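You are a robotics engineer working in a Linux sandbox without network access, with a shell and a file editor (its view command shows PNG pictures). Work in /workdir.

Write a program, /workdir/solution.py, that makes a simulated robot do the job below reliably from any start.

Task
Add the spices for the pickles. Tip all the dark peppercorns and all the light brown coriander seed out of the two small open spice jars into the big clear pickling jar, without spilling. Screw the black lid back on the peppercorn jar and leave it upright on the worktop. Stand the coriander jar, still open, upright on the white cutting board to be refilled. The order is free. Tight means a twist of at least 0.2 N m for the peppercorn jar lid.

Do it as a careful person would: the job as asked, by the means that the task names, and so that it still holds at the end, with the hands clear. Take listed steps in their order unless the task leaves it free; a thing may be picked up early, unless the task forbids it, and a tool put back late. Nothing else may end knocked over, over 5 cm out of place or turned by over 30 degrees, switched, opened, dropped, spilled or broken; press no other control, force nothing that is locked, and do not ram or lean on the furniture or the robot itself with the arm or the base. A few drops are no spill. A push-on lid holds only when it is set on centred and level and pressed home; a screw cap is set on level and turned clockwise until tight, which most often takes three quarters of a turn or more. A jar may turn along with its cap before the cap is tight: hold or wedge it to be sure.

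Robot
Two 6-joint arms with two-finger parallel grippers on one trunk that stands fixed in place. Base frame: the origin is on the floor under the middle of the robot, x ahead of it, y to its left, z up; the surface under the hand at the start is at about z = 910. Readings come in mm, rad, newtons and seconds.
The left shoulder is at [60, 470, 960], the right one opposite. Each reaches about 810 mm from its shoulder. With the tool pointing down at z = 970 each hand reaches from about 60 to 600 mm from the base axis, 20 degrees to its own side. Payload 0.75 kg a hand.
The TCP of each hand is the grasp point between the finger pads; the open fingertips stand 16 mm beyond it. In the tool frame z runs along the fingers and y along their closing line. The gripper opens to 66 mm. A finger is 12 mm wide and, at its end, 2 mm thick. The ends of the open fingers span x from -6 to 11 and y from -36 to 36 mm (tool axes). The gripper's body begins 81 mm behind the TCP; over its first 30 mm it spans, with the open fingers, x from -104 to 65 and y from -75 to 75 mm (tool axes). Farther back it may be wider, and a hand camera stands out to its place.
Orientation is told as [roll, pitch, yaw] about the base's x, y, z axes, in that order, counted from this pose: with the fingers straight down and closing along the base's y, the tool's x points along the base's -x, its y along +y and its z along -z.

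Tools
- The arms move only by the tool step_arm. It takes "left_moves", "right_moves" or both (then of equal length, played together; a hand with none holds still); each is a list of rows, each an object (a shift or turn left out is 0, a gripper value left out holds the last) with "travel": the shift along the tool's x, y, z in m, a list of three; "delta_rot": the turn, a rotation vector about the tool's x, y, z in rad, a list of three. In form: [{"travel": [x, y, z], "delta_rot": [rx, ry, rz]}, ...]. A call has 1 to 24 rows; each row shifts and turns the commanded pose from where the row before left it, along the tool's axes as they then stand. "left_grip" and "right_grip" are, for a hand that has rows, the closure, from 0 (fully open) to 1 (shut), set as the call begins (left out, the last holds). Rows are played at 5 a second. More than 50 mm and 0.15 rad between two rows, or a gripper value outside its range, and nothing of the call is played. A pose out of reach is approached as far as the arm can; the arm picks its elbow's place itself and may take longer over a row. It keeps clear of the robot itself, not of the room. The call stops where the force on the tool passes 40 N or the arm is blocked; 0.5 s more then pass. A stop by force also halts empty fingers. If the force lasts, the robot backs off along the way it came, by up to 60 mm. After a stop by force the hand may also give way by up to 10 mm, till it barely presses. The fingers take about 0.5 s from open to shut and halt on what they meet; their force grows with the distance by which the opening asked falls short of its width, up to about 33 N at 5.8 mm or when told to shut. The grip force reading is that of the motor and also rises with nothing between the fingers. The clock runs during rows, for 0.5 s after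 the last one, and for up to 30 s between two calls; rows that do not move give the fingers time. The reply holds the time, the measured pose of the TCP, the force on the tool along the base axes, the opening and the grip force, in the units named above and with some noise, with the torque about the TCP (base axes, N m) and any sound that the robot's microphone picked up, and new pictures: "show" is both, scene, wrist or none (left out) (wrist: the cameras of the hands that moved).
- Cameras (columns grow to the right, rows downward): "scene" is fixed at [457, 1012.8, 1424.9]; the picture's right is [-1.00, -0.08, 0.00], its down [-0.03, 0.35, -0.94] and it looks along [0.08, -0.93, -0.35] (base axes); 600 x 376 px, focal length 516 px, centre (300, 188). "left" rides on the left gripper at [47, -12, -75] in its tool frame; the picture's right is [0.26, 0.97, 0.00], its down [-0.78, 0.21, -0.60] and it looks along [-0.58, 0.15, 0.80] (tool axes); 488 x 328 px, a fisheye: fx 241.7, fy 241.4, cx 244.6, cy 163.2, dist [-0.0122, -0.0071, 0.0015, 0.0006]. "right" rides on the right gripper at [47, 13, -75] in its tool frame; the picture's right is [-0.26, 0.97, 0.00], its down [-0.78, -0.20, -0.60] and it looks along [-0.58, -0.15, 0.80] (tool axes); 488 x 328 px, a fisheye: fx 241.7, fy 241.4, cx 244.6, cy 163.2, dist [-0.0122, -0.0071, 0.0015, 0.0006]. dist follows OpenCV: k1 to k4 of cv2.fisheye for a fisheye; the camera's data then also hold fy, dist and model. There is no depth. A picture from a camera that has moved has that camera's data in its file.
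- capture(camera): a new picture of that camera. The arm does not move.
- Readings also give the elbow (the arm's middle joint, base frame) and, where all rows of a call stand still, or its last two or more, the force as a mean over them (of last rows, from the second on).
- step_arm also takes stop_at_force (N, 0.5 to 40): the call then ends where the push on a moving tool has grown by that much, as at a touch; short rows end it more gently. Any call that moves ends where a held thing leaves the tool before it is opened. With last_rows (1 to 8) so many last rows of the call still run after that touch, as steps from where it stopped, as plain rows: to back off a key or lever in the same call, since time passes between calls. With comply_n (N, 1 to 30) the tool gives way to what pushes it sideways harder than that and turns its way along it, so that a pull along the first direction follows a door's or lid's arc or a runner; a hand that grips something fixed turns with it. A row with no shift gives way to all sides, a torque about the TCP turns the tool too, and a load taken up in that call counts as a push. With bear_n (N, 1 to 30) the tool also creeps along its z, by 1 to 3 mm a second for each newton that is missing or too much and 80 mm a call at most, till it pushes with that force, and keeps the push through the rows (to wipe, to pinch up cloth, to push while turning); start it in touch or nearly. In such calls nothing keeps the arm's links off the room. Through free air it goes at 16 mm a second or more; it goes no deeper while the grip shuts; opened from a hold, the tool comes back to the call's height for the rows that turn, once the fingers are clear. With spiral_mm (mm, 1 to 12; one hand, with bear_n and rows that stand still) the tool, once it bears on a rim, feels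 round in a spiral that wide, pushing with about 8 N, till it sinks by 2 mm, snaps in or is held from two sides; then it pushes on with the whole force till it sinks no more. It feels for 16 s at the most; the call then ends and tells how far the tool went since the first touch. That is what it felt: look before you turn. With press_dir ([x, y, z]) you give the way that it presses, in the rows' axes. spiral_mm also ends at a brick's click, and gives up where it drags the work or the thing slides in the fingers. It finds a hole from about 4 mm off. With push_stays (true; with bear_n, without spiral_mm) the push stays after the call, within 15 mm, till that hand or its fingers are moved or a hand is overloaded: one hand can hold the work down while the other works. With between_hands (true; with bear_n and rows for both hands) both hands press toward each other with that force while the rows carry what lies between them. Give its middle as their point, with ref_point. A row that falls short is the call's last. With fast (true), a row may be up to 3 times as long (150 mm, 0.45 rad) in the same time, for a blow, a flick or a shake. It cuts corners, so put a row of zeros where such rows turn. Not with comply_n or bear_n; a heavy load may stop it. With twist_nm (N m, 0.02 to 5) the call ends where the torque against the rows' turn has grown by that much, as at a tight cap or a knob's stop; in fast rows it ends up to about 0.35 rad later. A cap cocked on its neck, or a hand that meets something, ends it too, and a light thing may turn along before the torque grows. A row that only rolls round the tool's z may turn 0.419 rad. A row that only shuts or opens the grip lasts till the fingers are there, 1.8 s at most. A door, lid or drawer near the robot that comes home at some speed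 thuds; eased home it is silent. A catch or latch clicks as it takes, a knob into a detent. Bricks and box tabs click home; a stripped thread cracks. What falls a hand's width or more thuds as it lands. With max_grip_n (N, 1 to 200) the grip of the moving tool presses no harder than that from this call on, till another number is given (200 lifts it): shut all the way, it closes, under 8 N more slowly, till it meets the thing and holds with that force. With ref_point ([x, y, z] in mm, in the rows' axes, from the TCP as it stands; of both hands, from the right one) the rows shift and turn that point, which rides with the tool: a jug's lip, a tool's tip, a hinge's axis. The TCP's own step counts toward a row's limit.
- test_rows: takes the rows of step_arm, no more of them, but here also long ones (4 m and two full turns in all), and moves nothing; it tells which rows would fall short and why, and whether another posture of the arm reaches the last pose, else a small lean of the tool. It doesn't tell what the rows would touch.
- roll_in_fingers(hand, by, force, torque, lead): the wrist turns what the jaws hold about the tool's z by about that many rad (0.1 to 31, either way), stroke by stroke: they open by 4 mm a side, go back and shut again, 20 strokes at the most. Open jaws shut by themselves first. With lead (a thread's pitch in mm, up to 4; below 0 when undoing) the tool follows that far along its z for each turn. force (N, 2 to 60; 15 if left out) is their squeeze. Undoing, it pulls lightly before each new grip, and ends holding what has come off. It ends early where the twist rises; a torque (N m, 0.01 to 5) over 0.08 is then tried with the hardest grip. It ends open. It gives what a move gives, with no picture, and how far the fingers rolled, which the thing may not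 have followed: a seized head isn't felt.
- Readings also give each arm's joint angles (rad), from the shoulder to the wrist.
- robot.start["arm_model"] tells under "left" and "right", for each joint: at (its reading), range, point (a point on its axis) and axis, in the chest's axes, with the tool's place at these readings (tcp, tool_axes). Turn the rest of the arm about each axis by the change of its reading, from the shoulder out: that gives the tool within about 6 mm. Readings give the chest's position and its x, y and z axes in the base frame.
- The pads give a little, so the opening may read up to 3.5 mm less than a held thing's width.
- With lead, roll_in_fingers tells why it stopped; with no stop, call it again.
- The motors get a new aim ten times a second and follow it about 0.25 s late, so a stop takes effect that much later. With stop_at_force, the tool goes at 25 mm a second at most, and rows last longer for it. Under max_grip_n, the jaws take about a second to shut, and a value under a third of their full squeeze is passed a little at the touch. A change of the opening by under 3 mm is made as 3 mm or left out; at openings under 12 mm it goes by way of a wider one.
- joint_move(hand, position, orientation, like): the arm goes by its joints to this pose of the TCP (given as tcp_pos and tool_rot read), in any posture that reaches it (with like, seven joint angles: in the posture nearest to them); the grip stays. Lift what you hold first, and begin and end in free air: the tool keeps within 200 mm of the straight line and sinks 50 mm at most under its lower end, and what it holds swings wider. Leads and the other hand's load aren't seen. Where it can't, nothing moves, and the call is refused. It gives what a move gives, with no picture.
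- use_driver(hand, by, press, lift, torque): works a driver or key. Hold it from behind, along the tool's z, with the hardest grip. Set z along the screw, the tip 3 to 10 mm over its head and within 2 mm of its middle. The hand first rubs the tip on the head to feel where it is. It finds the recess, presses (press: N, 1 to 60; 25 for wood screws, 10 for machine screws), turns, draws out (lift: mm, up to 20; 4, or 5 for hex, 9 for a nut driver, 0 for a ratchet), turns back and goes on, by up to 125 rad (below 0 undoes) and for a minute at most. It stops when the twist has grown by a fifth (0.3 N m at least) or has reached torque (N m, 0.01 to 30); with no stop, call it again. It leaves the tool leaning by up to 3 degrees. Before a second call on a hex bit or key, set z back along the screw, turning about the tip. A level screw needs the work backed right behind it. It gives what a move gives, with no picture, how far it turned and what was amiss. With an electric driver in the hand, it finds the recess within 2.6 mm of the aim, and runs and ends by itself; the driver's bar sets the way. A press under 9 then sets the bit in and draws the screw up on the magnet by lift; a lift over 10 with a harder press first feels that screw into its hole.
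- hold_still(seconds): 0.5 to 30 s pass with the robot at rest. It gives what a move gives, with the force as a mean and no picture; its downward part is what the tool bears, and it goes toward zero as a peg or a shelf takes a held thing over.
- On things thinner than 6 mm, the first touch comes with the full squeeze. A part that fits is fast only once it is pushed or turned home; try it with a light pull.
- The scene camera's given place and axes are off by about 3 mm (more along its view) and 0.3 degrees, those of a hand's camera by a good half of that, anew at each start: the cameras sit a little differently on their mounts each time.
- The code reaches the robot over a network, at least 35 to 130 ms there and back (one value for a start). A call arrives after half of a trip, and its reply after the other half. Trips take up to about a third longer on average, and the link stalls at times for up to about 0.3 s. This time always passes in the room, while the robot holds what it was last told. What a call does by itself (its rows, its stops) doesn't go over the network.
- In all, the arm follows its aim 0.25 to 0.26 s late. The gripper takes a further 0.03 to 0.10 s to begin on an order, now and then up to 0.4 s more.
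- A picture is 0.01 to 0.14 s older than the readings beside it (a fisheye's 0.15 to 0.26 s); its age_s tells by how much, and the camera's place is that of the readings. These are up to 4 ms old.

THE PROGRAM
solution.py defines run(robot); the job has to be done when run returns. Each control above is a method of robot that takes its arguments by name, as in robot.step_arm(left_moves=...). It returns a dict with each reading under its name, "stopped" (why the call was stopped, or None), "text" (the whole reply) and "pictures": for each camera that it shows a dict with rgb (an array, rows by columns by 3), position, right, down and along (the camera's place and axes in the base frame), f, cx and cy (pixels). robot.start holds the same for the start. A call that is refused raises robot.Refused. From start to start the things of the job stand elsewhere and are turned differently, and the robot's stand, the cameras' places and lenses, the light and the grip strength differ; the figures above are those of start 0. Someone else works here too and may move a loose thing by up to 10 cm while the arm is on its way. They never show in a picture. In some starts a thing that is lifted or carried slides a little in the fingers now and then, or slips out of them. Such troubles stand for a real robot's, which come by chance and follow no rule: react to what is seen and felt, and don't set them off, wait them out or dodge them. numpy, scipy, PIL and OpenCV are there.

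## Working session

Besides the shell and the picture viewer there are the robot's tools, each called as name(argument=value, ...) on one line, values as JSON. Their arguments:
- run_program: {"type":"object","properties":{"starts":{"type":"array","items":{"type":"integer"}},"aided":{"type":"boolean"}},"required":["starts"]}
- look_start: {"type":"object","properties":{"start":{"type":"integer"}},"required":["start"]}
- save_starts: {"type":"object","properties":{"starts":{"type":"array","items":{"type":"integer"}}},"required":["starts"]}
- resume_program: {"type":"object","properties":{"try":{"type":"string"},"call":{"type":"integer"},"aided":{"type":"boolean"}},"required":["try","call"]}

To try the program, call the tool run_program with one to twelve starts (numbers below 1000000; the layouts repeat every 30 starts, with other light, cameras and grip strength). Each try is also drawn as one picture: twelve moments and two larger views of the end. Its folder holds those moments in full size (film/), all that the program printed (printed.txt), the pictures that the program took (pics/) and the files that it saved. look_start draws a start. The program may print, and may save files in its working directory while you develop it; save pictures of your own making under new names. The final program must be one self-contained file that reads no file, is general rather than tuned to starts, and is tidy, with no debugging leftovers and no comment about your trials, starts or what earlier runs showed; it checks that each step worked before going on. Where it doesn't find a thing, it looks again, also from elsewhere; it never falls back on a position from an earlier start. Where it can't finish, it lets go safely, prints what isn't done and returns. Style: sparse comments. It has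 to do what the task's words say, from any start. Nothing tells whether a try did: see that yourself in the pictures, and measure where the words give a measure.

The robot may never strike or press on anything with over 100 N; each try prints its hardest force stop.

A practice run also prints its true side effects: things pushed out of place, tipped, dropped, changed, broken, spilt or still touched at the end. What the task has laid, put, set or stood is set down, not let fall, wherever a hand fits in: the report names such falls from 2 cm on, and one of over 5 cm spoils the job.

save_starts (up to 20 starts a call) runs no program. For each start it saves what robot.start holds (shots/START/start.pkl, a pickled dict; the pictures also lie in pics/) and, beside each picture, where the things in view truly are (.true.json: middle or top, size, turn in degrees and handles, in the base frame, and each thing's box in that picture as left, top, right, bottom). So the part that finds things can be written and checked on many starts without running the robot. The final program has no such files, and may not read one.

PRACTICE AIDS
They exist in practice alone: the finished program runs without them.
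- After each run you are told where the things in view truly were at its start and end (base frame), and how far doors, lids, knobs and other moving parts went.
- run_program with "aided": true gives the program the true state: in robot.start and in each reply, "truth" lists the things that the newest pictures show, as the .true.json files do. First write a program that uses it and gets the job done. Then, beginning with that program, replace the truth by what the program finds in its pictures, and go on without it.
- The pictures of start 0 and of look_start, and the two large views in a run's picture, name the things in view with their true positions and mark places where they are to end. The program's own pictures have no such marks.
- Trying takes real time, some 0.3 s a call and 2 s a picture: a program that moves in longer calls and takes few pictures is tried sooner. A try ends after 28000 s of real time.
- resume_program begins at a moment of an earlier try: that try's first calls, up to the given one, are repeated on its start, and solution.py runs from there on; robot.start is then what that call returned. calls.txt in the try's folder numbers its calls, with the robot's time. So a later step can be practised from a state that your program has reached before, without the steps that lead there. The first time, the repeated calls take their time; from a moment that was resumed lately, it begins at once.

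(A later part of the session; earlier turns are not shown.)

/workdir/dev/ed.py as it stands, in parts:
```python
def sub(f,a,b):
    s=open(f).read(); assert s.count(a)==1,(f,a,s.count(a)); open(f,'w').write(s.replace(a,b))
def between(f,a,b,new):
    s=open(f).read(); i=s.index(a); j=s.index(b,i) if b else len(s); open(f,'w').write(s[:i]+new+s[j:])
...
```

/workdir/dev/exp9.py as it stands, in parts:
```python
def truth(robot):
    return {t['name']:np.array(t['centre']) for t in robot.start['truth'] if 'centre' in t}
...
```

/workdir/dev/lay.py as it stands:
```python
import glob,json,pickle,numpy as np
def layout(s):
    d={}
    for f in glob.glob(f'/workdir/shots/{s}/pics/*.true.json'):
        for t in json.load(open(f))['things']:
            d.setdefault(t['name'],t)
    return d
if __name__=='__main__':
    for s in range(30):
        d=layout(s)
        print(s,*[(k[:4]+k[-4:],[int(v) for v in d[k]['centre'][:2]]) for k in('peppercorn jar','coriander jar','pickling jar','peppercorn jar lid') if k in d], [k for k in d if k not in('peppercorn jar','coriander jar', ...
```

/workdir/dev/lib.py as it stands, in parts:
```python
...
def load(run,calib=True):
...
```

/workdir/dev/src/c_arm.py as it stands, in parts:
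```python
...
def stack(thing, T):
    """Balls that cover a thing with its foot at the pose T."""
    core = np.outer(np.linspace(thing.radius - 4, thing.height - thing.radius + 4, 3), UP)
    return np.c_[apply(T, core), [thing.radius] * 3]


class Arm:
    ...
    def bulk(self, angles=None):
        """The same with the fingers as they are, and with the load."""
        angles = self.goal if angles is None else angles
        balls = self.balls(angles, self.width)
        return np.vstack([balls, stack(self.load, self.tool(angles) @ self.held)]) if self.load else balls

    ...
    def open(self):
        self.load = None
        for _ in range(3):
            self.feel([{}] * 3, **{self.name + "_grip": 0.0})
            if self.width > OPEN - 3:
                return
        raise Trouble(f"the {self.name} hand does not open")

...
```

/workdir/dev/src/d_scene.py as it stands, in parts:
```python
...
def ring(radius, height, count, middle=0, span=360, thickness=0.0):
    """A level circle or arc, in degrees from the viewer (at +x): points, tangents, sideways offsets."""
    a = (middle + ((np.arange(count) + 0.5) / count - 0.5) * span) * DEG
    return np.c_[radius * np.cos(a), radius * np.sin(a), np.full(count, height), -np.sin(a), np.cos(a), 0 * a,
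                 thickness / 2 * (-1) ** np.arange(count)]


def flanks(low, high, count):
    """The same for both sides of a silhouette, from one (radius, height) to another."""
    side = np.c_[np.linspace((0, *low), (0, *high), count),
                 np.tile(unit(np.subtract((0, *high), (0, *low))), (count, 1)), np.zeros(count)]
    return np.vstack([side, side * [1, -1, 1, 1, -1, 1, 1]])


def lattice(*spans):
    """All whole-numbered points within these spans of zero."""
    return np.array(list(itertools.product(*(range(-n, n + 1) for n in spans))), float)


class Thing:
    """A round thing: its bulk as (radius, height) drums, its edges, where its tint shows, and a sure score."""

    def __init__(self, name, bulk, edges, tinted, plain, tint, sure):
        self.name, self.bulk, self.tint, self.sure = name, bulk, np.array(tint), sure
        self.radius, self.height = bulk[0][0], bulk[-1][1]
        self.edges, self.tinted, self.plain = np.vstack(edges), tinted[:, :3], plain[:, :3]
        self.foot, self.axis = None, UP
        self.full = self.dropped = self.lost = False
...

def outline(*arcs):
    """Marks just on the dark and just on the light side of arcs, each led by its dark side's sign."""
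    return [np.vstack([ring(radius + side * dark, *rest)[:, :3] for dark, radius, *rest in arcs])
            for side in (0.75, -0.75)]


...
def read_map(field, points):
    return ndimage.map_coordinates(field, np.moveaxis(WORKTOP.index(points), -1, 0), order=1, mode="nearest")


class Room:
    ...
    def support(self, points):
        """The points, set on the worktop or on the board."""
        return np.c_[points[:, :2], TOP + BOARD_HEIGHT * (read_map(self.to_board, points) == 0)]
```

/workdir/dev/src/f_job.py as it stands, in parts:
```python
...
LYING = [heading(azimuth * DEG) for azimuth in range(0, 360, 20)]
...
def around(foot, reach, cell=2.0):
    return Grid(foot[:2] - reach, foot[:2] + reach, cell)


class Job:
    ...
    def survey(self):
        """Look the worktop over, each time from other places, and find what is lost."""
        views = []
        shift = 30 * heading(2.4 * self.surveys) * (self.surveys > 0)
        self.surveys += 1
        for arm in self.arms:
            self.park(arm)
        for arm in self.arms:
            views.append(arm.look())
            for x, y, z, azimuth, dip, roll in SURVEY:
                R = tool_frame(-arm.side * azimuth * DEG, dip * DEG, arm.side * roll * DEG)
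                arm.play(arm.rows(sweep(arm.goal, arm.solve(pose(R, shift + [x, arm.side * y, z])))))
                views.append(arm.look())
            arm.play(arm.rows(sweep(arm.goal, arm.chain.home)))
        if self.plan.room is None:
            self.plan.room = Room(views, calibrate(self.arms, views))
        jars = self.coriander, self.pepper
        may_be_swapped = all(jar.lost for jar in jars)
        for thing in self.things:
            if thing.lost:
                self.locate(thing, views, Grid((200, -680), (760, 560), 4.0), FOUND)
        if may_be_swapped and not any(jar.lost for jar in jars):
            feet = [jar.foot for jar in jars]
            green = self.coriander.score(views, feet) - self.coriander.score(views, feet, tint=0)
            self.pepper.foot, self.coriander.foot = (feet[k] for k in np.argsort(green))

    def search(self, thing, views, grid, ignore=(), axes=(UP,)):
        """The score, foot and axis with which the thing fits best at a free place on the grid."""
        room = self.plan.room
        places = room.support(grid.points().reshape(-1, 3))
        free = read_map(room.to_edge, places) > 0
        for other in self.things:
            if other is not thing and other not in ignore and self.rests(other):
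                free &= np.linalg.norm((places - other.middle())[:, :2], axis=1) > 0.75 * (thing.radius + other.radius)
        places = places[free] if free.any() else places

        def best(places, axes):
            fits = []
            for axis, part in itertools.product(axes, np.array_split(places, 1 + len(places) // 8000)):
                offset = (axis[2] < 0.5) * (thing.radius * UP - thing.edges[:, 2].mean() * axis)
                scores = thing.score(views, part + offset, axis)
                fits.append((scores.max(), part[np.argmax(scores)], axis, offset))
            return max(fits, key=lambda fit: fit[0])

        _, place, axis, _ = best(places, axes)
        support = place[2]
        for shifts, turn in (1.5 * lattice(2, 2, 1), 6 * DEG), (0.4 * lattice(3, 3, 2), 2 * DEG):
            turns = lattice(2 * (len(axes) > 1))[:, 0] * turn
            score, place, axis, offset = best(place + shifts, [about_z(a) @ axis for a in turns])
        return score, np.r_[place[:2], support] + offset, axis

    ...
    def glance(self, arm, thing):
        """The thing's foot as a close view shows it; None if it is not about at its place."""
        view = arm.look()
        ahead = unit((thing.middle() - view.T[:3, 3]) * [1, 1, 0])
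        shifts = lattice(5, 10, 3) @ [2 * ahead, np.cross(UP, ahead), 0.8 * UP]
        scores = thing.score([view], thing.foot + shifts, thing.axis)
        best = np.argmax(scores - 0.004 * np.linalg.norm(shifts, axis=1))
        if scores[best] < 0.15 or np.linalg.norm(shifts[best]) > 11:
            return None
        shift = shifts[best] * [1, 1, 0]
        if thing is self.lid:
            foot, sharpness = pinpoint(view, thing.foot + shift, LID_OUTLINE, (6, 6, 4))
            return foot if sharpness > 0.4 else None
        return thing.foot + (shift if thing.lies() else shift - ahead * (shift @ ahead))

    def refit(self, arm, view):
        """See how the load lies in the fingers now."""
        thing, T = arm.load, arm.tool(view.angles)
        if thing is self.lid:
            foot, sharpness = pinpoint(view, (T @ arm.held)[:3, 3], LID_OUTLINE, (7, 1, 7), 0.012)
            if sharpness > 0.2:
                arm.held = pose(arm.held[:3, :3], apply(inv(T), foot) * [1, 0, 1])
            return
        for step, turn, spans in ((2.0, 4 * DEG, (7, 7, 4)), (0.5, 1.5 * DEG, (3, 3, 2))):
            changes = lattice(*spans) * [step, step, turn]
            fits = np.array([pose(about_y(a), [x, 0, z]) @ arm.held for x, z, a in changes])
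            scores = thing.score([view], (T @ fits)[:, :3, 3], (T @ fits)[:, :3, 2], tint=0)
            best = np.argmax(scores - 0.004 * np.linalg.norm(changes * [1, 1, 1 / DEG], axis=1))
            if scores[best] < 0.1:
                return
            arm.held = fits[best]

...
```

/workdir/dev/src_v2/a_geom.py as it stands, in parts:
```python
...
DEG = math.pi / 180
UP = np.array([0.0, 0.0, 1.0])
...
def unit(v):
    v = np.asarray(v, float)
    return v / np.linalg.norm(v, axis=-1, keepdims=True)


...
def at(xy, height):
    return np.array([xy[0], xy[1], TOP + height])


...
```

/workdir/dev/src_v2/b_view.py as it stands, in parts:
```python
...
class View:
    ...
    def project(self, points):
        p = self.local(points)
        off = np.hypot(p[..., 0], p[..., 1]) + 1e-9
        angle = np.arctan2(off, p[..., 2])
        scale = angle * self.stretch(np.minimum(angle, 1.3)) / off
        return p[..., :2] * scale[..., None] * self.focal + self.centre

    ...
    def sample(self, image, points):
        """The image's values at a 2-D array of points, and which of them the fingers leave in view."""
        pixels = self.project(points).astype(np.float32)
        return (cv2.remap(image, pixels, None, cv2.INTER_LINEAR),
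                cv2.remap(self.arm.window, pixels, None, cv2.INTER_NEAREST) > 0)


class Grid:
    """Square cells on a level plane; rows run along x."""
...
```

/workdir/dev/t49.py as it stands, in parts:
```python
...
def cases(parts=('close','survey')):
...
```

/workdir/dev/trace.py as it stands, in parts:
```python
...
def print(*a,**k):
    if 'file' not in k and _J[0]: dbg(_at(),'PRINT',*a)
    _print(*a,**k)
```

```bash
cd /workdir/dev && cat trace.py devwrap.py mode_lie.py lib.py ed.py t48.py t49.py t53.py d.sh
```

```text
TRUE={'black lid':'peppercorn jar lid','green lid':'coriander jar lid','neck':'peppercorn jar','capped jar':'peppercorn jar'}
_J=[None]
def _truth(name):
    for n,k,r in _J[0].robot.log[::-1]:
        for t in r.get('truth',[]) or []:
            if t['name']==TRUE.get(name,name): return t
def _at(): r=_J[0].robot; return '%d %.0fs'%(len(r.log)-1,r.log[-1][2]['t'])
def _nm(a): return a.name if hasattr(a,'name') else (np.round(a[:3,3]) if getattr(a,'shape',0)==(4,4) else a if isinstance(a,(np.ndarray,float,int)) and np.size(a)<4 else '')
def _wrap(cls,name,post=None,pre=False):
    f=getattr(cls,name)
    def g(s,*a,**k):
        if cls is Job: _J[0]=s
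        if pre: dbg(_at(),'>',name,*[_nm(x) for x in a])
        b=getattr(a[0],'held',None) if a else None
        r=f(s,*a,**k)
        if post: post(s,a,k,r,b)
        return r
    setattr(cls,name,g)
def _search(s,a,k,r,b):
    t=_truth(a[0].name); dbg(_at(),'   search',a[0].name,len(a[1]),a[2].shape[0],'%.2f'%r[0],r[1],'LYING' if r[2][2]<.5 else '','err',(r[1]+a[0].height/2*r[2])[:2]-t['centre'][:2] if t else None,'tilt %s'%t['tilt'] if t and t['tilt'] else '')
def _refit(s,a,k,r,b):
    arm=a[0]; T=arm.tool(a[1].angles)@arm.held; t=_truth(arm.load.name); d=difference(arm.held,b)
    dbg(_at(),'   refit',arm.load.name,'%.2f'%arm.load.score([a[1]],T[:3,3],T[:3,2],tint=0)[0],'foot',d[:3],'%.1f'%(d[4]/DEG),'err',apply(T,arm.load.height/2*UP)-t['centre'],'tilt %.0f/%s'%(math.acos(min(1,T[2,2]))/DEG,t['tilt']),'w',arm.width)
def _feel(s,a,k,r,b):
    if r or 'twist_nm' in k or 'bear_n' in k or s.reply.get('sound'): dbg(_at(),'   FEEL',s.name,k.get('spiral_mm',''),(s.reply['stopped'] or '')[:90],[l for l in s.reply['text'].split('\n') if l.startswith('heard')],'F',s.reply[s.name+'_wrist_force'],'Mz',s.reply['left_ft_torque'][2],s.reply['right_ft_torque'][2],'tcp',s.tool()[:3,3],'roll %.0f'%(s.angles[5]/DEG))
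def _settle(s,a,k,r,b):
    d=difference(s.tool(),s.tool(s.goal))
    dbg(_at(),'   settled',a[0] if a else 1.5,'%.1f'%np.linalg.norm(d[:3]),'%.1f'%(np.linalg.norm(d[3:])/DEG))
for n in('inspect','take','put','pour','seat','screw','park','cap','empty','survey','stand_on_board','release'): _wrap(Job,n,pre=True)
_wrap(Job,'search',_search); _wrap(Job,'refit',_refit); _wrap(Arm,'feel',_feel); _wrap(Arm,'settle',_settle)
def _glance(s,a,k,r,b):
    t=_truth(a[1].name)
    dbg(_at(),'   glance',a[1].name,*(('REFUSED',) if r is None else (r-a[1].foot,'err',(r+a[1].height/2*a[1].axis)[:2]-t['centre'][:2])))
_wrap(Job,'glance',_glance); _wrap(Job,'stand_up',pre=True)
_pin=pinpoint
def pinpoint(view,foot,marks,spans,pull=0.):
    r=_pin(view,foot,marks,spans,pull); t=_truth('neck' if marks is NECK_RING else 'black lid')
    dbg(_at(),'   pin','ring' if marks is NECK_RING else 'top' if marks is LID_TOP else 'lid','%.2f'%r[1],r[0]-foot,'err',r[0][:2]-t['centre'][:2],'z %.0f t %s'%(t['centre'][2],t['tilt']))
    return r
_seeds=seeds_seen
def seeds_seen(a,v):
    r=_seeds(a,v); dbg(_at(),'   seeds %.2f'%r); return r
_print=print
def print(*a,**k):
    if 'file' not in k and _J[0]: dbg(_at(),'PRINT',*a)
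    _print(*a,**k)


import pickle, traceback
class Recorder:
    def __init__(s, robot):
        s.r = robot; s.Refused = robot.Refused; s.old = []
        if 'REPLAY' in globals() and REPLAY:
            s.old = pickle.load(open(f'/workdir/runs/{REPLAY[0]}/log.pkl', 'rb'))[:REPLAY[1] + 1]
        s.start = s.old[0][2] if s.old else robot.start
        s.log = [('start', {}, dict(s.start))]
    def __getattr__(s, n):
        f = getattr(s.r, n)
        def g(**k):
            if len(s.log) < len(s.old):
                assert s.old[len(s.log)][0] == n and list(s.old[len(s.log)][1]) == list(k), (len(s.log), n, list(k))
                r = s.old[len(s.log)][2]
            else:
                if s.log[-1][2]['t'] > globals().get('LIMIT', 750): raise RuntimeError('dev time limit')
                r = f(**k)
            s.log.append((n, k, dict(r))); return r
        return g
_F = None
def dbg(*a):
    global _F
    if _F is None: _F = open('dbg.txt', 'w')
    with np.printoptions(precision=1, suppress=True, linewidth=200):
        print(*a, file=_F, flush=True)
_run = run
def run(robot):
    global _F
    _F = None
    r = Recorder(robot)
    try: _run(r)
    except Exception as e: print('EXC',repr(e)); dbg(' < '.join(f'{f.name}:{f.lineno}' for f in traceback.extract_tb(e.__traceback__)[::-1] if f.name!='g'),repr(e))
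    finally: pickle.dump(r.log, open('log.pkl', 'wb'))


LIMIT=640
def _lay(self,jar,rng):
    arm=self.carrier(jar); home=jar.foot.copy(); full=jar.full; jar.full=False; self.park(arm)
    for foot in self.plan.spots(jar,home+np.r_[rng.normal(0,35,2),0])[::3]:
        axis=heading(rng.uniform(0,6.3)); f=foot+24*UP-46*axis
        if self.plan.gaps(np.array([[[*(f+k*axis),26] for k in(10,46,85)]]),[jar])[0]<15: continue
        m,T=self.plan.stance(arm,f,arm.held,[jar],axis=axis)
        if m>8: break
    self.travel(arm,shifted(T,LIFT*UP)); arm.move(shifted(T,-2*UP),8); self.let_go(arm)
    jar.full=full; jar.foot,jar.axis=f,axis; self.park(arm)
    dbg(_at(),'LAID',jar.name,foot,'heading %.0f'%(math.atan2(axis[1],axis[0])/DEG),'full',full); jar.true=f,axis
    jar.foot,jar.axis,jar.dropped=foot+np.r_[rng.normal(0,45,2),0],UP,True
def _do(self):
    self.survey(); rng=np.random.default_rng(int(self.pepper.foot[0]*10)); k=rng.integers(2)
    for n,jar in enumerate((self.coriander,self.pepper)):
        def get():
            if n==k: self.empty(jar)
            else: self.fetch(min(self.arms,key=lambda a:a.distance(jar.foot)),jar)
        self.attempt(get,[jar,self.big]); _lay(self,jar,rng)
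    for jar in self.coriander,self.pepper:
        f=jar.foot
        try: self.inspect(min(self.arms,key=lambda a:a.distance(jar.foot)),jar)
        except Trouble as e: print(e)
        jar.foot,jar.axis,jar.lost=f,UP,True
    self.attempt(lambda:None,[self.coriander,self.pepper])
    self.clear_hands(); return []
Job.do=_do
import glob,pickle,time,json,os,sys
for _f in sorted(glob.glob('/workdir/dev/src/[a-y]_*.py')): exec(compile(open(_f).read(),_f,'exec'))
from sheet import sheet
np.set_printoptions(linewidth=200,suppress=True,precision=2)
class Fake:
    Refused=ZeroDivisionError
    def __init__(s,st): s.start=st
def load(run,calib=True):
    L=pickle.load(open(f'/workdir/runs/{run}/log.pkl','rb')); st=L[0][2]
    arms=[Arm(Fake(st),h) for h in('left','right')]
    V=[]
    for k,(n,kw,r) in enumerate(L):
        for a in arms:
            if a.name in r.get('pictures',{}):
                a.note(r); v=View(r['pictures'][a.name],a,a.angles); v.call=k; v.truth=r.get('truth'); v.width=a.width; V.append(v)
    if not run.startswith(('00','010','011','012','013','014','015')): V=V[2:]
    cache=f'/workdir/runs/{run}/cal.pkl'
    if os.path.exists(cache):
        c=pickle.load(open(cache,'rb'))
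        for a,(e,w) in zip(arms,c[0]): a.error,a.window=e,w
        for v,T in zip(V,c[1]): v.T=T
        if len(c)>2: L[0][1]['specks']=c[2]
    else:
        L[0][1]['specks']=sp=calibrate(arms,V[:18]); pickle.dump(([(a.error,a.window) for a in arms],[v.T for v in V[:18]],sp),open(cache,'wb'))
    for v in V[18:]: v.T=v.arm.camera(v.angles)
    return L,arms,V
def circ(c,r,n=60):
    t=np.linspace(0,2*np.pi,n); return np.asarray(c)+r*np.c_[np.cos(t),np.sin(t),0*t]
def crop(v,curves,size=400,gamma=0.6,pad=1.3):
    px=[v.project(c) for c in curves]; A=np.vstack(px); c=(A.max(0)+A.min(0))/2; s=size/(pad*(A.max(0)-A.min(0)).max())
    M=np.array([[s,0,size/2-s*c[0]],[0,s,size/2-s*c[1]]]); im=cv2.warpAffine(v.rgb,M,(size,size),flags=cv2.INTER_CUBIC)
    im=(255*(im/255.)**gamma).astype(np.uint8)[...,::-1].copy()
    for p in px:
        for q in (p*s+M[:,2]): cv2.circle(im,(int(round(q[0])),int(round(q[1]))),1,(0,255,0),-1)
    return im
def truth_of(L,k=None):
    d={}
    for n,kw,r in (L if k is None else L[:k+1]):
        for t in r.get('truth',[]) or []:
            if 'centre' in t: d[t['name']]=t
    return d
STARTS=[3,6,7,9,11,14,17,19,22,23,25,28]

def overlay(v,th,foot,axis=UP,gamma=0.7):
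    im=(255*(v.rgb/255.)**gamma).astype(np.uint8)[...,::-1].copy()
    side=unit(np.cross(axis,v.T[:3,3]-foot)); F=np.stack([np.cross(side,axis),side,axis])
    for q in v.project(foot+th.edges[:,:3]@F): cv2.circle(im,(int(round(q[0])),int(round(q[1]))),1,(255,255,0),-1)
    return im
def view(V,k,name=None): return [v for v in V if v.call==k and name in(None,v.arm.name)][0]
def unpack(d):
    class A: window=d['window']; name=d['name']; camera=staticmethod(lambda a:d['T'])
    v=View(d['pic'],A,None); v.__dict__.update({k:d[k] for k in d if k not in('pic','window','name')}); return v
def sub(f,a,b):
    s=open(f).read(); assert s.count(a)==1,(f,a,s.count(a)); open(f,'w').write(s.replace(a,b))
def between(f,a,b,new):
    s=open(f).read(); i=s.index(a); j=s.index(b,i) if b else len(s); open(f,'w').write(s[:i]+new+s[j:])
A,B,C,D,E_,F=['/workdir/dev/src/'+n for n in('a_geom.py','b_view.py','c_arm.py','d_scene.py','e_plan.py','f_job.py')]
exec(open('t22.py').read().split("if __name__")[0])
dbg=lambda *a:print(*a[1:]); _at=lambda:''
exec(open('mode_lie.py').read())
def survey(s):
    for j in s.coriander,s.pepper:
        if j.lost: j.foot,j.axis=j.true; j.lost=j.dropped=False
Job.survey=survey; Job.locate=lambda *a:False
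for s in map(int,sys.argv[1:]):
    J=make(s); print('--',s)
    try: J.do(); print('ok',J.coriander.foot,J.pepper.foot,J.coriander.axis,J.pepper.axis)
    except (KeyError,Trouble) as e: print('!!',e)
exec(open('lib.py').read())
CASES=[]
def cases(parts=('close','survey')):
  for f in sorted(glob.glob('/workdir/runs/024*/lie.pkl')):
    d=pickle.load(open(f,'rb')); J=Job(Fake(d['start'])); R=J.plan.room=Room.__new__(Room); R.__dict__=d['room']
    for t in J.things[:3]: t.foot,t.lost=d['feet'][t.name],False
    VS={k:[unpack(x) for x in d[k]] for k in parts}
    for n,(jar,(c,_,h,full)) in enumerate(zip((J.coriander,J.pepper),d['laid'])):
        t=VS['close'][-1].truth[jar.name]; a=min((t['yaw']+90,t['yaw']-90),key=lambda a:abs((a-h+180)%360-180))
        close=[v for v in VS['close'] if v.arm.name==('right','left')[n]]
        yield d['run'][9:]+jar.name[0]+'EF'[full],J,jar,np.array(t['centre']),heading(a*DEG),close,VS
if __name__=='__main__':
  ims=[]
  for name,J,jar,c,ax,close,VS in cases(('close',)):
    for v in close[:2]:
        f=c-46.5*ax; im=crop(v,[np.array([f,f+93*ax]),circ(c,55,2)[:1],circ(c,-55,2)[:1]],size=170,gamma=0.8,pad=1.3); cv2.putText(im,name,(2,14),0,.5,(255,255,255),1); ims.append(im)
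  sheet(ims,'/workdir/pics/s.png',8)
import pickle,numpy as np
O=sum([pickle.load(open('/tmp/lie%s.pkl'%k,'rb')) for k in 'cp'],[])
print(' '*10,*['%9s'%n for n,_ in O])
for nm,f in dict(e=lambda s:s['e'],et=lambda s:s['et'],etl=lambda s:s['et']+s['lab'],el=lambda s:s['e']+s['lab'],half=lambda s:(s['e']+s['et'])/2+s['lab']).items():
    print('%10s'%nm,*['%.2f/%.2f'%(f(s)[s['near']].max(),f(s)[~s['near']].max()) for _,s in O])
#!/bin/bash
# d.sh RUN from to : compact dbg lines with call numbers in range
awk -v a=$2 -v b=$3 '($1+0>=a && $1+0<=b) || !($1 ~ /^[0-9]+$/)' /workdir/runs/$1/dbg.txt | grep -v -E "> (inspect|park)" | sed -e 's/peppercorn jar/PJ/g; s/coriander jar/CJ/g; s/pickling jar/BIG/g; s/black lid/BL/g; s/  */ /g; s/ 910\. *\]/]/; s/\[ /[/g; s/ \]/]/g' | cut -c1-${4:-150}
```

```bash
cd /workdir/dev && cat t52.py t22.py mklie.py; ls /workdir/runs | tail -40
```

```text
exec(open('t49.py').read().split("if __name__")[0])
def variants(jar):
    R=ring(18.6,77.7,24,thickness=2.0); T=jar.tint
    mk=lambda e,on=jar.tinted,off=jar.plain,t=T: Thing('x',[(24,93)],e,on,off,t,0)
    e2=[R,ring(24,43.5,16),ring(23,66,12),flanks((24,46),(24,63),5),flanks((23,67),(19.5,74),2)]
    label=np.array([[x,y,z] for x in(0,) for y in(-16,-8,0,8,16) for z in(49,54,59)],float)
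    side=flanks((33,45),(33,65),3)
    return [jar,mk(e2),mk(e2[:1],label,side,(-.3,0,.45))]
g=lattice(30,30)*4
out=[]
for name,J,jar,c,ax,close,VS in cases():
    if (name[-2]=='c')!=(sys.argv[1]=='c'): continue
    P=J.plan.room.support(np.c_[g+c[:2]+[20,-20],np.zeros(len(g))])
    ok=(read_map(J.plan.room.to_edge,P)>0)&(read_map(J.plan.room.to_clutter,P)>15)
    for o in J.things[:3]: ok&=np.linalg.norm((P-o.foot)[:,:2],axis=1)>.75*(24+o.radius)
    P=P[ok]+24*UP; M=variants(jar); near=(np.linalg.norm((P-c-15*ax)[:,:2],axis=1)<13)[None]&(np.array(LYING)@ax>.85)[:,None]
    def S(m,t): return np.array([m.score(VS['survey'],P-61.5*a,a,tint=t) for a in LYING])
    s=dict(e=S(M[1],0),et=S(M[1],1),lab=S(M[2],1)-S(M[2],0),near=near); out.append((name,s))
pickle.dump(out,open('/tmp/lie%s.pkl'%sys.argv[1]+'','wb'))
# offline planner test with an ideal robot
exec(open('lib.py').read())
import traceback
from lay import layout
if not os.path.exists('room.pkl'):
    L,arms0,V=load('015_start3'); R0=Room(V,L[0][1]['specks']); pickle.dump((R0.__dict__,L[0][2]),open('room.pkl','wb'))
RD,st=pickle.load(open('room.pkl','rb'))
class V0: pass
def look(s): return V0
def feel(s,rows,**o):
    s.nrows+=len(rows)+2.5; s.angles=s.goal; s.read=s.aim
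    if s.name+'_grip' in o: s.width=66 if o[s.name+'_grip']==0 else 42.5
    s.tw=getattr(s,'tw',0)+(len(rows)<3 and s.width<50 and not s.load)
    s.reply={s.name+'_ft_torque':[0,0,0.6*(s.tw>45)],'stopped':None}
    return False
Arm.look=look; Arm.feel=feel; Arm.nrows=0; Arm.holds=lambda s:s.width<50
def sight(s,*a): return True
Job.sight=sight; Job.refit=lambda s,*a:None; Job.glance=lambda s,a,t:t.foot
pinpoint=lambda v,f,*a:(f,1); seeds_seen=lambda *a:0
Job.clear_hands=lambda s:sys.exc_info()[2] and (_ for _ in ()).throw(KeyError(' < '.join(f.name for f in traceback.extract_tb(sys.exc_info()[2])[::-1])))
rng=np.random.default_rng(int(os.environ.get('SEED',0)))
def make(s):
    d=layout(s); J=Job(Fake(st)); g=lambda n:at(d[n]['centre'],0)
    for a in J.arms: a.note=lambda r:None
    lid=g('peppercorn jar lid') if 'peppercorn jar lid' in d else g('coriander jar lid')+[25,200,0]
    R=Room.__new__(Room)
    for k,v in RD.items(): setattr(R,k,ndimage.shift(v,(lid[:2]-[380,120])/2,order=0,mode='nearest'))
    J.plan.room=R
    J.big.foot,J.pepper.foot,J.coriander.foot,J.lid.foot,J.things[1].foot=g('pickling jar'),g('peppercorn jar'),g('coriander jar'),lid,lid-[25,200,0]
    for t in J.things: t.lost=False
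    return J
if __name__=='__main__':
  for s in [int(a) for a in sys.argv[1:]]:
    J=make(s); out=[]
    def take(arm,th,grips,f=J.take):
        m,h,T=J.plan.best_grip(arm,th.foot,grips,[th],J.plan.other(arm).bulk()); out.append('%s:%s%.0f/m%.0f'%(arm.name[0],th.name[:3],math.degrees(math.atan2(-h[2,2],-h[0,2])),m)); f(arm,th,grips)
    def put(arm,foot,f=J.put):
        out.append('->(%d,%d)'%tuple(foot[:2])); th=arm.load; f(arm,foot); th.foot=th.foot+np.r_[rng.normal(0,3,2),0]
    def screw(a,b,h,f=J.screw): out.append('%s-stroke%d'%(a.name[0],len(h))); f(a,b,h)
    J.take,J.put,J.screw=take,put,screw; t0=time.time()
    try: J.do()
    except (KeyError,Trouble) as e: out.append('!!'+str(e))
    print(s,'cpu%.0f t%.0f'%(time.time()-t0,sum(a.nrows for a in J.arms)/5),*out,flush=True)
exec(open('lib.py').read())
import re
run=sys.argv[1]; L,arms,V=load(run); D=open(f'/workdir/runs/{run}/dbg.txt').read().split('\n')
def pack(v):
    r=L[v.call][2]; return dict(pic=r['pictures'][v.arm.name],T=v.T,tool=v.arm.tool(v.angles),window=v.arm.window,name=v.arm.name,call=v.call,width=v.width,truth=truth_of(L,v.call),run=run)
laid=[(int(l.split()[0]),l.split()[3],float(re.search('heading (\S+)',l).group(1)),'True' in l) for l in D if 'LAID' in l]
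sv=[int(l.split()[0]) for l in D if '> survey' in l]; su=[int(l.split()[0]) for l in D if '> stand_up' in l]+[len(L)]
R=Room(V[:18],L[0][1]['specks']); J=Job(Fake(L[0][2])); J.plan.room=R
for t in J.things[:5]: J.locate(t,V[:18],Grid((200,-680),(760,560),4.),FOUND)
T0=truth_of(L,laid[0][0]); off={t.name:t.foot for t in J.things[:5]}
pickle.dump(dict(run=run,laid=laid,room=R.__dict__,feet=off,first=[pack(v) for v in V[:18]],close=[pack(v) for v in V if laid[1][0]<v.call<=sv[1]],survey=[pack(v) for v in V if sv[1]<v.call<=su[0]][:18],later=[pack(v) for v in V if v.call>su[0]][:14],start=L[0][2]),open(f'/workdir/runs/{run}/lie.pkl','wb'))
print(run,laid,sv,su[:3])
for l in D:
    if laid[1][0]<int(l.split()[0] if l[:1].isdigit() else 0)<=su[0] and 'search' in l and int(l.split()[5])>1: print('   ',re.sub(' +',' ',l).replace('peppercorn jar','PJ').replace('coriander jar','CJ').replace(' search','').replace('tilt 90','')[:100])
019_start3
019_start8
020_start0
020_start1
020_start10
020_start2
020_start4
020_start5
020_start6
020_start7
021_start0
021_start1
021_start10
021_start11
021_start13
021_start17
021_start2
021_start25
021_start27
021_start5
021_start7
021_start8
022_start1
022_start10
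022_start14
022_start16
022_start19
022_start23
022_start27
022_start28
022_start4
022_start5
022_start6
022_start9
024_start0
024_start12
024_start18
024_start26
024_start3
024_start7
```

```bash
cd /workdir/dev && export OMP_NUM_THREADS=1 && python3 t49.py && echo ok
```

```text
ok
```

View /workdir/pics/s.png

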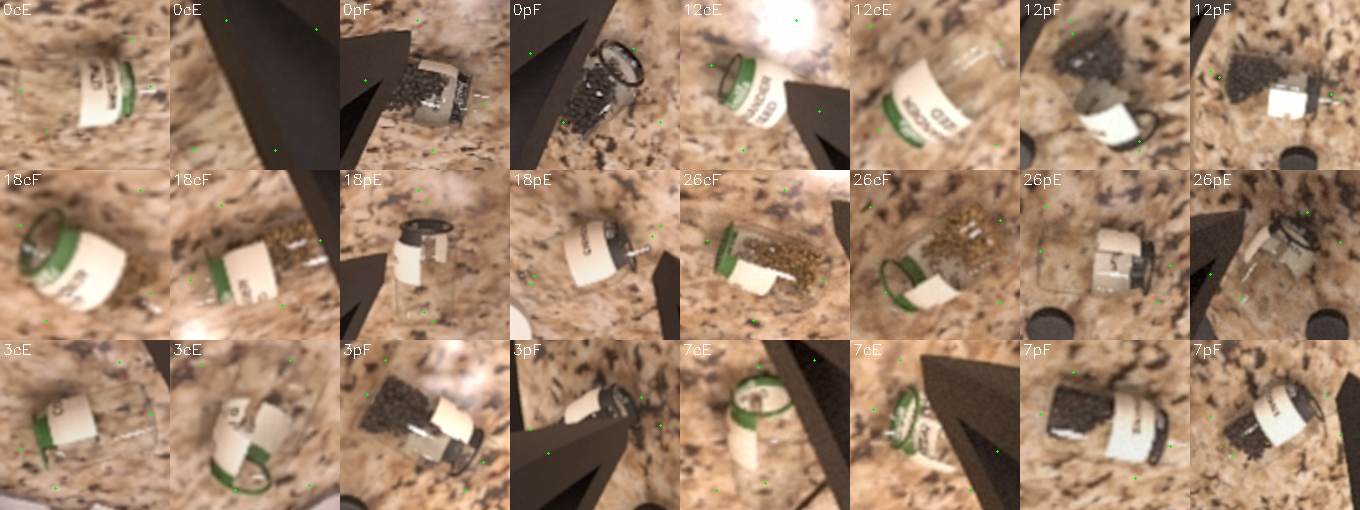

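```bash
cd /workdir/dev && cp -r src src_v3
cat > /tmp/e1.py <<'E'
import sys; sys.path.insert(0,'/workdir/dev')
from ed import *
between(D,'class Thing:','def outline(','''class Look:
    """How a round thing shows: its edges, and tints as (marks on it, marks beside it, colour between them)."""

    def __init__(self, edges, *tints):
        self.edges, self.tints = np.vstack(edges), tints
        self.middle = self.edges[:, 2].mean()

    def score(self, views, feet, axes=UP, tinted=True):
        """How well the views agree with the thing having its foot and its axis at each of these."""
        feet, axes = np.broadcast_arrays(np.atleast_2d(feet), axes)
        total, weight = np.zeros((2, len(feet)))
        for view in views:
            middles = feet + axes * self.middle
            eye = view.T[:3, 3] - middles
            far = np.linalg.norm(eye, axis=1)
            use = view.sample(view.gray, middles[:, None])[1][:, 0] & (far < 650)
            if not use.any():
                continue
            side = unit(np.cross(axes[use], eye[use]))
            frames = np.stack([np.cross(side, axes[use]), side, axes[use]], axis=1)
            foot = feet[use, None]
            tangents = self.edges[:, 3:6] @ frames
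            points = foot + self.edges[:, :3] @ frames + self.edges[:, 6:] * unit(np.cross(tangents, eye[use, None]))
            dx, dy = unit(view.project(points + tangents) - view.project(points)).transpose(2, 0, 1)
            edge, seen = view.sample(view.edges(max(1, round(500 / np.median(far)) / 2)), points)
            agree = np.mean(seen * (edge[..., 0] * (dx * dx - dy * dy) + edge[..., 1] * 2 * dx * dy), axis=1)
            for *marks, colour in self.tints if tinted else ():
                (on, free_on), (off, free_off) = (view.sample(view.colour, foot + m[:, :3] @ frames) for m in marks)
                contrast = (on.mean(axis=1) - off.mean(axis=1)) @ colour
                agree += np.minimum(contrast, 0.15) * (free_on.all(axis=1) & free_off.all(axis=1))
            near = np.minimum(1, (330 / far[use]) ** 2)
            total[use] += near * agree
            weight[use] += near * seen.mean(axis=1)
        return total / (weight + 0.15 * len(views))


class Thing:
    """A round thing: its bulk as (radius, height) drums, a sure score, its look, and those when fallen empty or full."""

    def __init__(self, name, bulk, sure, standing, *fallen):
        self.name, self.bulk, self.sure, self.standing, self.fallen = name, bulk, sure, standing, fallen
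        self.radius, self.height = bulk[0][0], bulk[-1][1]
        self.foot, self.axis = None, UP
        self.full = self.dropped = self.lost = False

    def lies(self):
        return self.axis[2] < 0.5

    def look(self, axis):
        return self.fallen[self.full] if axis[2] < 0.5 else self.standing

    def middle(self):
        return self.foot + self.axis * self.look(self.axis).middle

    def drums(self):
        """Upright drums that cover it where it is: a point on the axis, the radius and the top."""
        if self.lies():
            return [(self.foot + along * self.axis, 30, self.foot[2] + self.radius) for along in (15, 45, 78)]
        return [(self.foot, radius, self.foot[2] + height) for radius, height in self.bulk]


GREEN = np.array([-1.0, 2.0, -1.0])
BLACK = np.array([0.25, -0.95, 0.5])
SEATED = 85.5  # height of the lid's lower edge on the neck before it is turned
BODY = [ring(24, 43.5, 10), flanks((24, 47), (24, 61), 3), flanks((21.5, 8), (21.5, 20), 2)]
LABEL = [ring(24, 43.5, 16), ring(23, 66, 12), flanks((24, 46), (24, 63), 5)]
PAPER = lattice(0, 2, 1) * [0, 8, 5] + 54 * UP, flanks((33, 45), (33, 65), 3), (-0.3, 0, 0.45)
SEEDS = lattice(0, 1, 1) * 8 + 18 * UP, flanks((33, 8), (33, 30), 3), (0, 0, -0.1)


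def spice_jar(name, colour):
    neck = [ring(18.6, 77.7, 24, thickness=2.0), flanks((23, 66), (19.5, 73), 2)]
    tint = ring(18.6, 77.7, 8), flanks((32, 45), (30, 80), 3), colour
    return Thing(name, [(24, 93)], 0.24, Look(neck + BODY, tint),
                 Look(neck + LABEL, tint, PAPER), Look(neck + LABEL, tint, PAPER, SEEDS))


def small_lid(name, colour):
    tint = ring(12, 15, 6), ring(30, 7, 8), colour
    return Thing(name, [(20, 15)], 0.3, Look([ring(20, 14, 20), ring(20, 0, 8, 0, 180)], tint))


def capped_jar():
    lid = [ring(20, 97.5, 28), ring(20, 83.5, 8, 0, 180), ring(18.6, 77.7, 6, 0, 120, thickness=2.0)]
    tint = ring(12, 98, 6), flanks((32, 70), (30, 95), 3), BLACK
    return Thing("capped jar", [(24, 99)], 0.24, Look(lid + BODY, tint), Look(lid + LABEL, tint, PAPER))


def pickling_jar():
    edges = [ring(55.3, 186.5, 40, thickness=7), ring(50, 180, 8, 180, 125), ring(50, 155.5, 8, 180, 100)]
    tint = ring(55.3, 186.5, 16), ring(68, 190, 16), (-0.3, 0, 0.15)
    return Thing("pickling jar", [(80, 150), (59, 190)], 0.15, Look(edges, tint))


''')
sub(F,'''        jars = self.coriander, self.pepper
        may_be_swapped = all(jar.lost for jar in jars)
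''','''        jars = self.coriander, self.pepper
        may_be_swapped = all(jar.foot is None for jar in jars)
''')
sub(F,'''            green = self.coriander.score(views, feet) - self.coriander.score(views, feet, tint=0)
''','''            look = self.coriander.standing
            green = look.score(views, feet) - look.score(views, feet, tinted=False)
''')
sub(F,'''                offset = (axis[2] < 0.5) * (thing.radius * UP - thing.edges[:, 2].mean() * axis)
                scores = thing.score(views, part + offset, axis)
''','''                look = thing.look(axis)
                offset = (axis[2] < 0.5) * (thing.radius * UP - look.middle * axis)
                scores = look.score(views, part + offset, axis)
''')
sub(F,'''scores = thing.score([view], thing.foot + shifts, thing.axis)''','''scores = thing.standing.score([view], thing.foot + shifts)''')
sub(F,'''thing.score([view], (T @ fits)[:, :3, 3], (T @ fits)[:, :3, 2], tint=0)''','''thing.standing.score([view], (T @ fits)[:, :3, 3], (T @ fits)[:, :3, 2], tinted=False)''')
sub('/workdir/dev/trace.py','arm.load.score([a[1]],T[:3,3],T[:3,2],tint=0)','arm.load.standing.score([a[1]],T[:3,3],T[:3,2],tinted=False)')
E
python3 /tmp/e1.py
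cat > t54.py <<'E'
exec(open('t49.py').read().split("if __name__")[0])
g=lattice(25,25)*4
for name,J,jar,c,ax,close,VS in cases():
    if (name[-2]=='c')!=(sys.argv[1]=='c'): continue
    jar.full=name[-1]=='F'
    P=J.plan.room.support(np.c_[g+c[:2]+[20,-20],np.zeros(len(g))])
    ok=(read_map(J.plan.room.to_edge,P)>0)&(read_map(J.plan.room.to_clutter,P)>15)
    for o in J.things[:3]: ok&=np.linalg.norm((P-o.foot)[:,:2],axis=1)>.75*(24+o.radius)
    P=P[ok]; near=(np.linalg.norm((P-c-15*ax)[:,:2],axis=1)<13)[None]&(np.array(LYING)@ax>.85)[:,None]
    lk=jar.look(ax); o=[]
    for V in VS['survey'],close:
        S=np.array([lk.score(V,P+24*UP-lk.middle*a,a) for a in LYING]); o.append('%d: %.2f/%.2f up %.2f'%(len(V),S[near].max(),S[~near].max(),jar.standing.score(V,P).max()))
    print('%5s'%name,*o,sep='   ',flush=True)
E
export OMP_NUM_THREADS=1; (python3 t54.py c > /tmp/c.txt 2>&1 &  python3 t54.py p > /tmp/p.txt 2>&1; wait); cat /tmp/c.txt /tmp/p.txt | head -30
```

```text
  0cE   18: 0.24/0.21 up 0.07   3: 0.36/0.25 up 0.12
 12cE   18: 0.22/0.15 up 0.07   3: 0.31/0.26 up 0.14
 18cF   18: 0.22/0.17 up 0.08   3: 0.37/0.29 up 0.12
 26cF   18: 0.21/0.14 up 0.06   3: 0.28/0.23 up 0.12
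  3cE   18: 0.19/0.12 up 0.05   3: 0.34/0.25 up 0.11
  7cE   18: 0.23/0.16 up 0.05   3: 0.22/0.24 up 0.21
  0pF   18: 0.16/0.11 up 0.07   3: 0.30/0.19 up 0.17
 12pF   18: 0.23/0.18 up 0.09   3: 0.30/0.29 up 0.11
 18pE   18: 0.19/0.14 up 0.05   3: 0.24/0.23 up 0.11
 26pE   18: 0.22/0.12 up 0.06   3: 0.28/0.20 up 0.12
  3pF   18: 0.18/0.16 up 0.06   3: 0.24/0.19 up 0.14
  7pF   18: 0.20/0.20 up 0.09   3: 0.29/0.29 up 0.08
```

```bash
cd /workdir/dev && sed -i 's/^        S=np.array.*/        S=np.array([lk.score(V,P+24*UP-lk.middle*a,a) for a in LYING]); i,j=np.unravel_index(np.argmax(np.where(near,-1,S)),S.shape); d=P[j]-c-15*ax; o.append("%d: %.2f\/%.2f (%d,%d,%d)"%(len(V),S[near].max(),S[~near].max(),d@ax,d@np.cross(UP,ax),math.acos(np.clip(LYING[i]@ax,-1,1))\/DEG))/' t54.py && export OMP_NUM_THREADS=1; (python3 t54.py c > /tmp/c.txt 2>&1 &  python3 t54.py p > /tmp/p.txt 2>&1; wait); cat /tmp/c.txt /tmp/p.txt | head -30
```

```text
  0cE   18: 0.24/0.21 (-4,-4,34)   3: 0.36/0.25 (0,2,45)
 12cE   18: 0.22/0.15 (-11,4,176)   3: 0.31/0.26 (-3,9,36)
 18cF   18: 0.22/0.17 (-8,5,176)   3: 0.37/0.29 (-9,9,17)
 26cF   18: 0.21/0.14 (2,15,20)   3: 0.28/0.23 (-2,-1,79)
  3cE   18: 0.19/0.12 (-2,-3,35)   3: 0.34/0.25 (1,2,35)
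  7cE   18: 0.23/0.16 (-15,0,1)   3: 0.22/0.24 (-1,-15,1)
  0pF   18: 0.16/0.11 (21,0,176)   3: 0.30/0.19 (-11,0,162)
 12pF   18: 0.23/0.18 (-3,0,175)   3: 0.30/0.29 (-3,-4,175)
 18pE   18: 0.19/0.14 (-7,4,33)   3: 0.24/0.23 (-8,8,53)
 26pE   18: 0.22/0.12 (4,0,42)   3: 0.28/0.20 (-46,90,142)
  3pF   18: 0.18/0.16 (-9,1,172)   3: 0.24/0.19 (-9,1,172)
  7pF   18: 0.20/0.20 (-8,22,171)   3: 0.29/0.29 (2,16,11)
```

```bash
cd /workdir/dev && cat > /tmp/e2.py <<'E'
import sys; sys.path.insert(0,'/workdir/dev')
from ed import *
sub(D,'(0, 0, -0.1)','(-0.08, -0.06, -0.08)')
sub(F,'''        free = read_map(room.to_edge, places) > 0
''','''        free = (read_map(room.to_edge, places) > 0) & (read_map(room.to_clutter, places) > 15 * (len(axes) > 1) - 1)
''')
E
python3 /tmp/e2.py; cat > t55.py <<'E'
exec(open('t49.py').read().split("if __name__")[0])
for name,J,jar,c,ax,close,VS in cases():
    if (name[-2]=='c')!=(sys.argv[1]=='c'): continue
    jar.full=name[-1]=='F'; o=J.pepper if jar is J.coriander else J.coriander
    t=VS['close'][-1].truth[o.name]; o.foot,o.axis,o.lost=at(t['centre'],0),UP,False; t0=time.time()
    sc,f,a=J.search(jar,VS['survey'],Grid((200,-680),(760,560),4.),axes=LYING); d=f+46.5*a-c
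    t1=time.time()-t0
    o2=small_lid('x',BLACK); o2.radius=70; o2.foot=at(c,0); J.things.append(o2)
    s2,f2,_=J.search(jar,close,around(c+[30,30,0],140,2.5),axes=LYING); J.things.pop()
    s3,f3,a3=J.search(jar,close,around(c+[30,30,0],140,2.5),axes=LYING); d3=f3+46.5*a3-c
    o.lost=True
    E=lambda d,a:'(%d,%d,%d)'%(d@ax,d@np.cross(UP,ax),math.acos(np.clip(a@ax,-1,1))/DEG)
    print('%5s survey %.2f %s %ds; close %.2f %s false %.2f'%(name,sc,E(d,a),t1,s3,E(d3,a3),s2),flush=True)
E
export OMP_NUM_THREADS=1; (timeout 560 python3 t55.py c > /tmp/c.txt 2>&1 & timeout 560 python3 t55.py p > /tmp/p.txt 2>&1; wait); cat /tmp/c.txt /tmp/p.txt | head -30; for r in 0 3 7 12 18 26; do echo $r; awk '/stand_up/{f=1} f&&/glance|stand_up|> put/' ../runs/024_start$r/dbg.txt | sed 's/  */ /g; s/ jar//' | cut -c1-70 | head -8; done
```

```text
  0cE survey 0.25 (-5,-1,10) 64s; close 0.39 (0,-4,3) false 0.21
 12cE survey 0.23 (-5,5,7) 66s; close 0.36 (0,4,2) false 0.23
 18cF survey 0.27 (-3,4,5) 65s; close 0.43 (0,3,1) false 0.23
 26cF survey 0.24 (2,0,0) 81s; close 0.37 (5,2,5) false 0.23
  3cE survey 0.21 (1,1,0) 70s; close 0.37 (1,-2,0) false 0.21
  7cE survey 0.25 (-5,-1,2) 71s; close 0.28 (-3,-13,6) false 0.23
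  0pF survey 0.22 (1,-2,1) 68s; close 0.40 (1,0,0) false 0.21
 12pF survey 0.28 (2,0,0) 70s; close 0.40 (5,-1,2) false 0.25
 18pE survey 0.21 (-3,1,0) 60s; close 0.30 (-5,-4,4) false 0.15
 26pE survey 0.23 (0,-3,0) 75s; close 0.31 (-3,-4,2) false 0.24
  3pF survey 0.24 (0,-1,1) 73s; close 0.30 (2,0,1) false 0.20
  7pF survey 0.24 (3,4,1) 74s; close 0.39 (1,9,7) false 0.26
0
171 384s > stand_up coriander
180 429s glance coriander [-1.8 0.8 0. ] err [ 15.1 540.4]
184 433s glance coriander [0. 0. 0.] err [ 16.9 539.6]
187 437s > put left [408. 312. 910.]
196 452s glance coriander [-0.5 -0.9 0. ] err [ 6.5 500.1]
196 452s > stand_up peppercorn
207 480s glance peppercorn [-0.7 0.7 0. ] err [ -4.3 -497.3]
213 487s glance peppercorn REFUSED
3
153 371s > stand_up coriander
161 424s glance coriander REFUSED
171 451s > stand_up coriander
180 473s glance coriander [-3.9 -0.9 0. ] err [ 38.7 -24.2]
185 479s glance coriander REFUSED
190 492s glance coriander [ 4.2 -4.7 0. ] err [ 59.7 -10.1]
193 495s glance coriander REFUSED
202 523s glance coriander [-1.5 1.7 0. ] err [-1.2 -0.2]
7
166 390s > stand_up coriander
171 432s glance coriander [-0.5 -1.9 0. ] err [2. 2.]
178 440s glance coriander [-0.4 -3. 0. ] err [2. 1.]
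180 443s > put right [ 456. -104. 910.]
188 456s glance coriander [ 4.2 -2.7 0. ] err [5.2 6.3]
188 456s > stand_up peppercorn
194 471s glance peppercorn REFUSED
199 481s glance peppercorn [ 2.8 -0.5 0. ] err [-17.3 5.5]
12
161 377s > stand_up coriander
171 429s glance coriander REFUSED
182 457s > stand_up coriander
192 480s > stand_up coriander
202 505s > stand_up coriander
212 529s > stand_up coriander
222 554s > stand_up coriander
232 574s glance coriander [-1.9 0.5 0. ] err [-127.1 195.8]
18
158 372s > stand_up coriander
168 422s glance coriander [0. 0. 0.] err [127.8 523.8]
172 426s glance coriander [-3.7 -1.8 0. ] err [124.1 522. ]
176 431s > put left [584. 296. 910.]
186 452s glance coriander [ 0. -1. 0.] err [163. 512.]
186 452s > stand_up peppercorn
197 483s glance peppercorn [2.1 0.7 0. ] err [-157. -510.7]
204 490s glance peppercorn [-0.6 -2.2 0. ] err [-159.8 -513.5]
26
155 376s > stand_up coriander
157 408s > stand_up coriander
159 410s > stand_up coriander
161 413s > stand_up coriander
163 415s > stand_up coriander
165 417s > stand_up coriander
167 419s > stand_up coriander
169 421s > stand_up coriander
```

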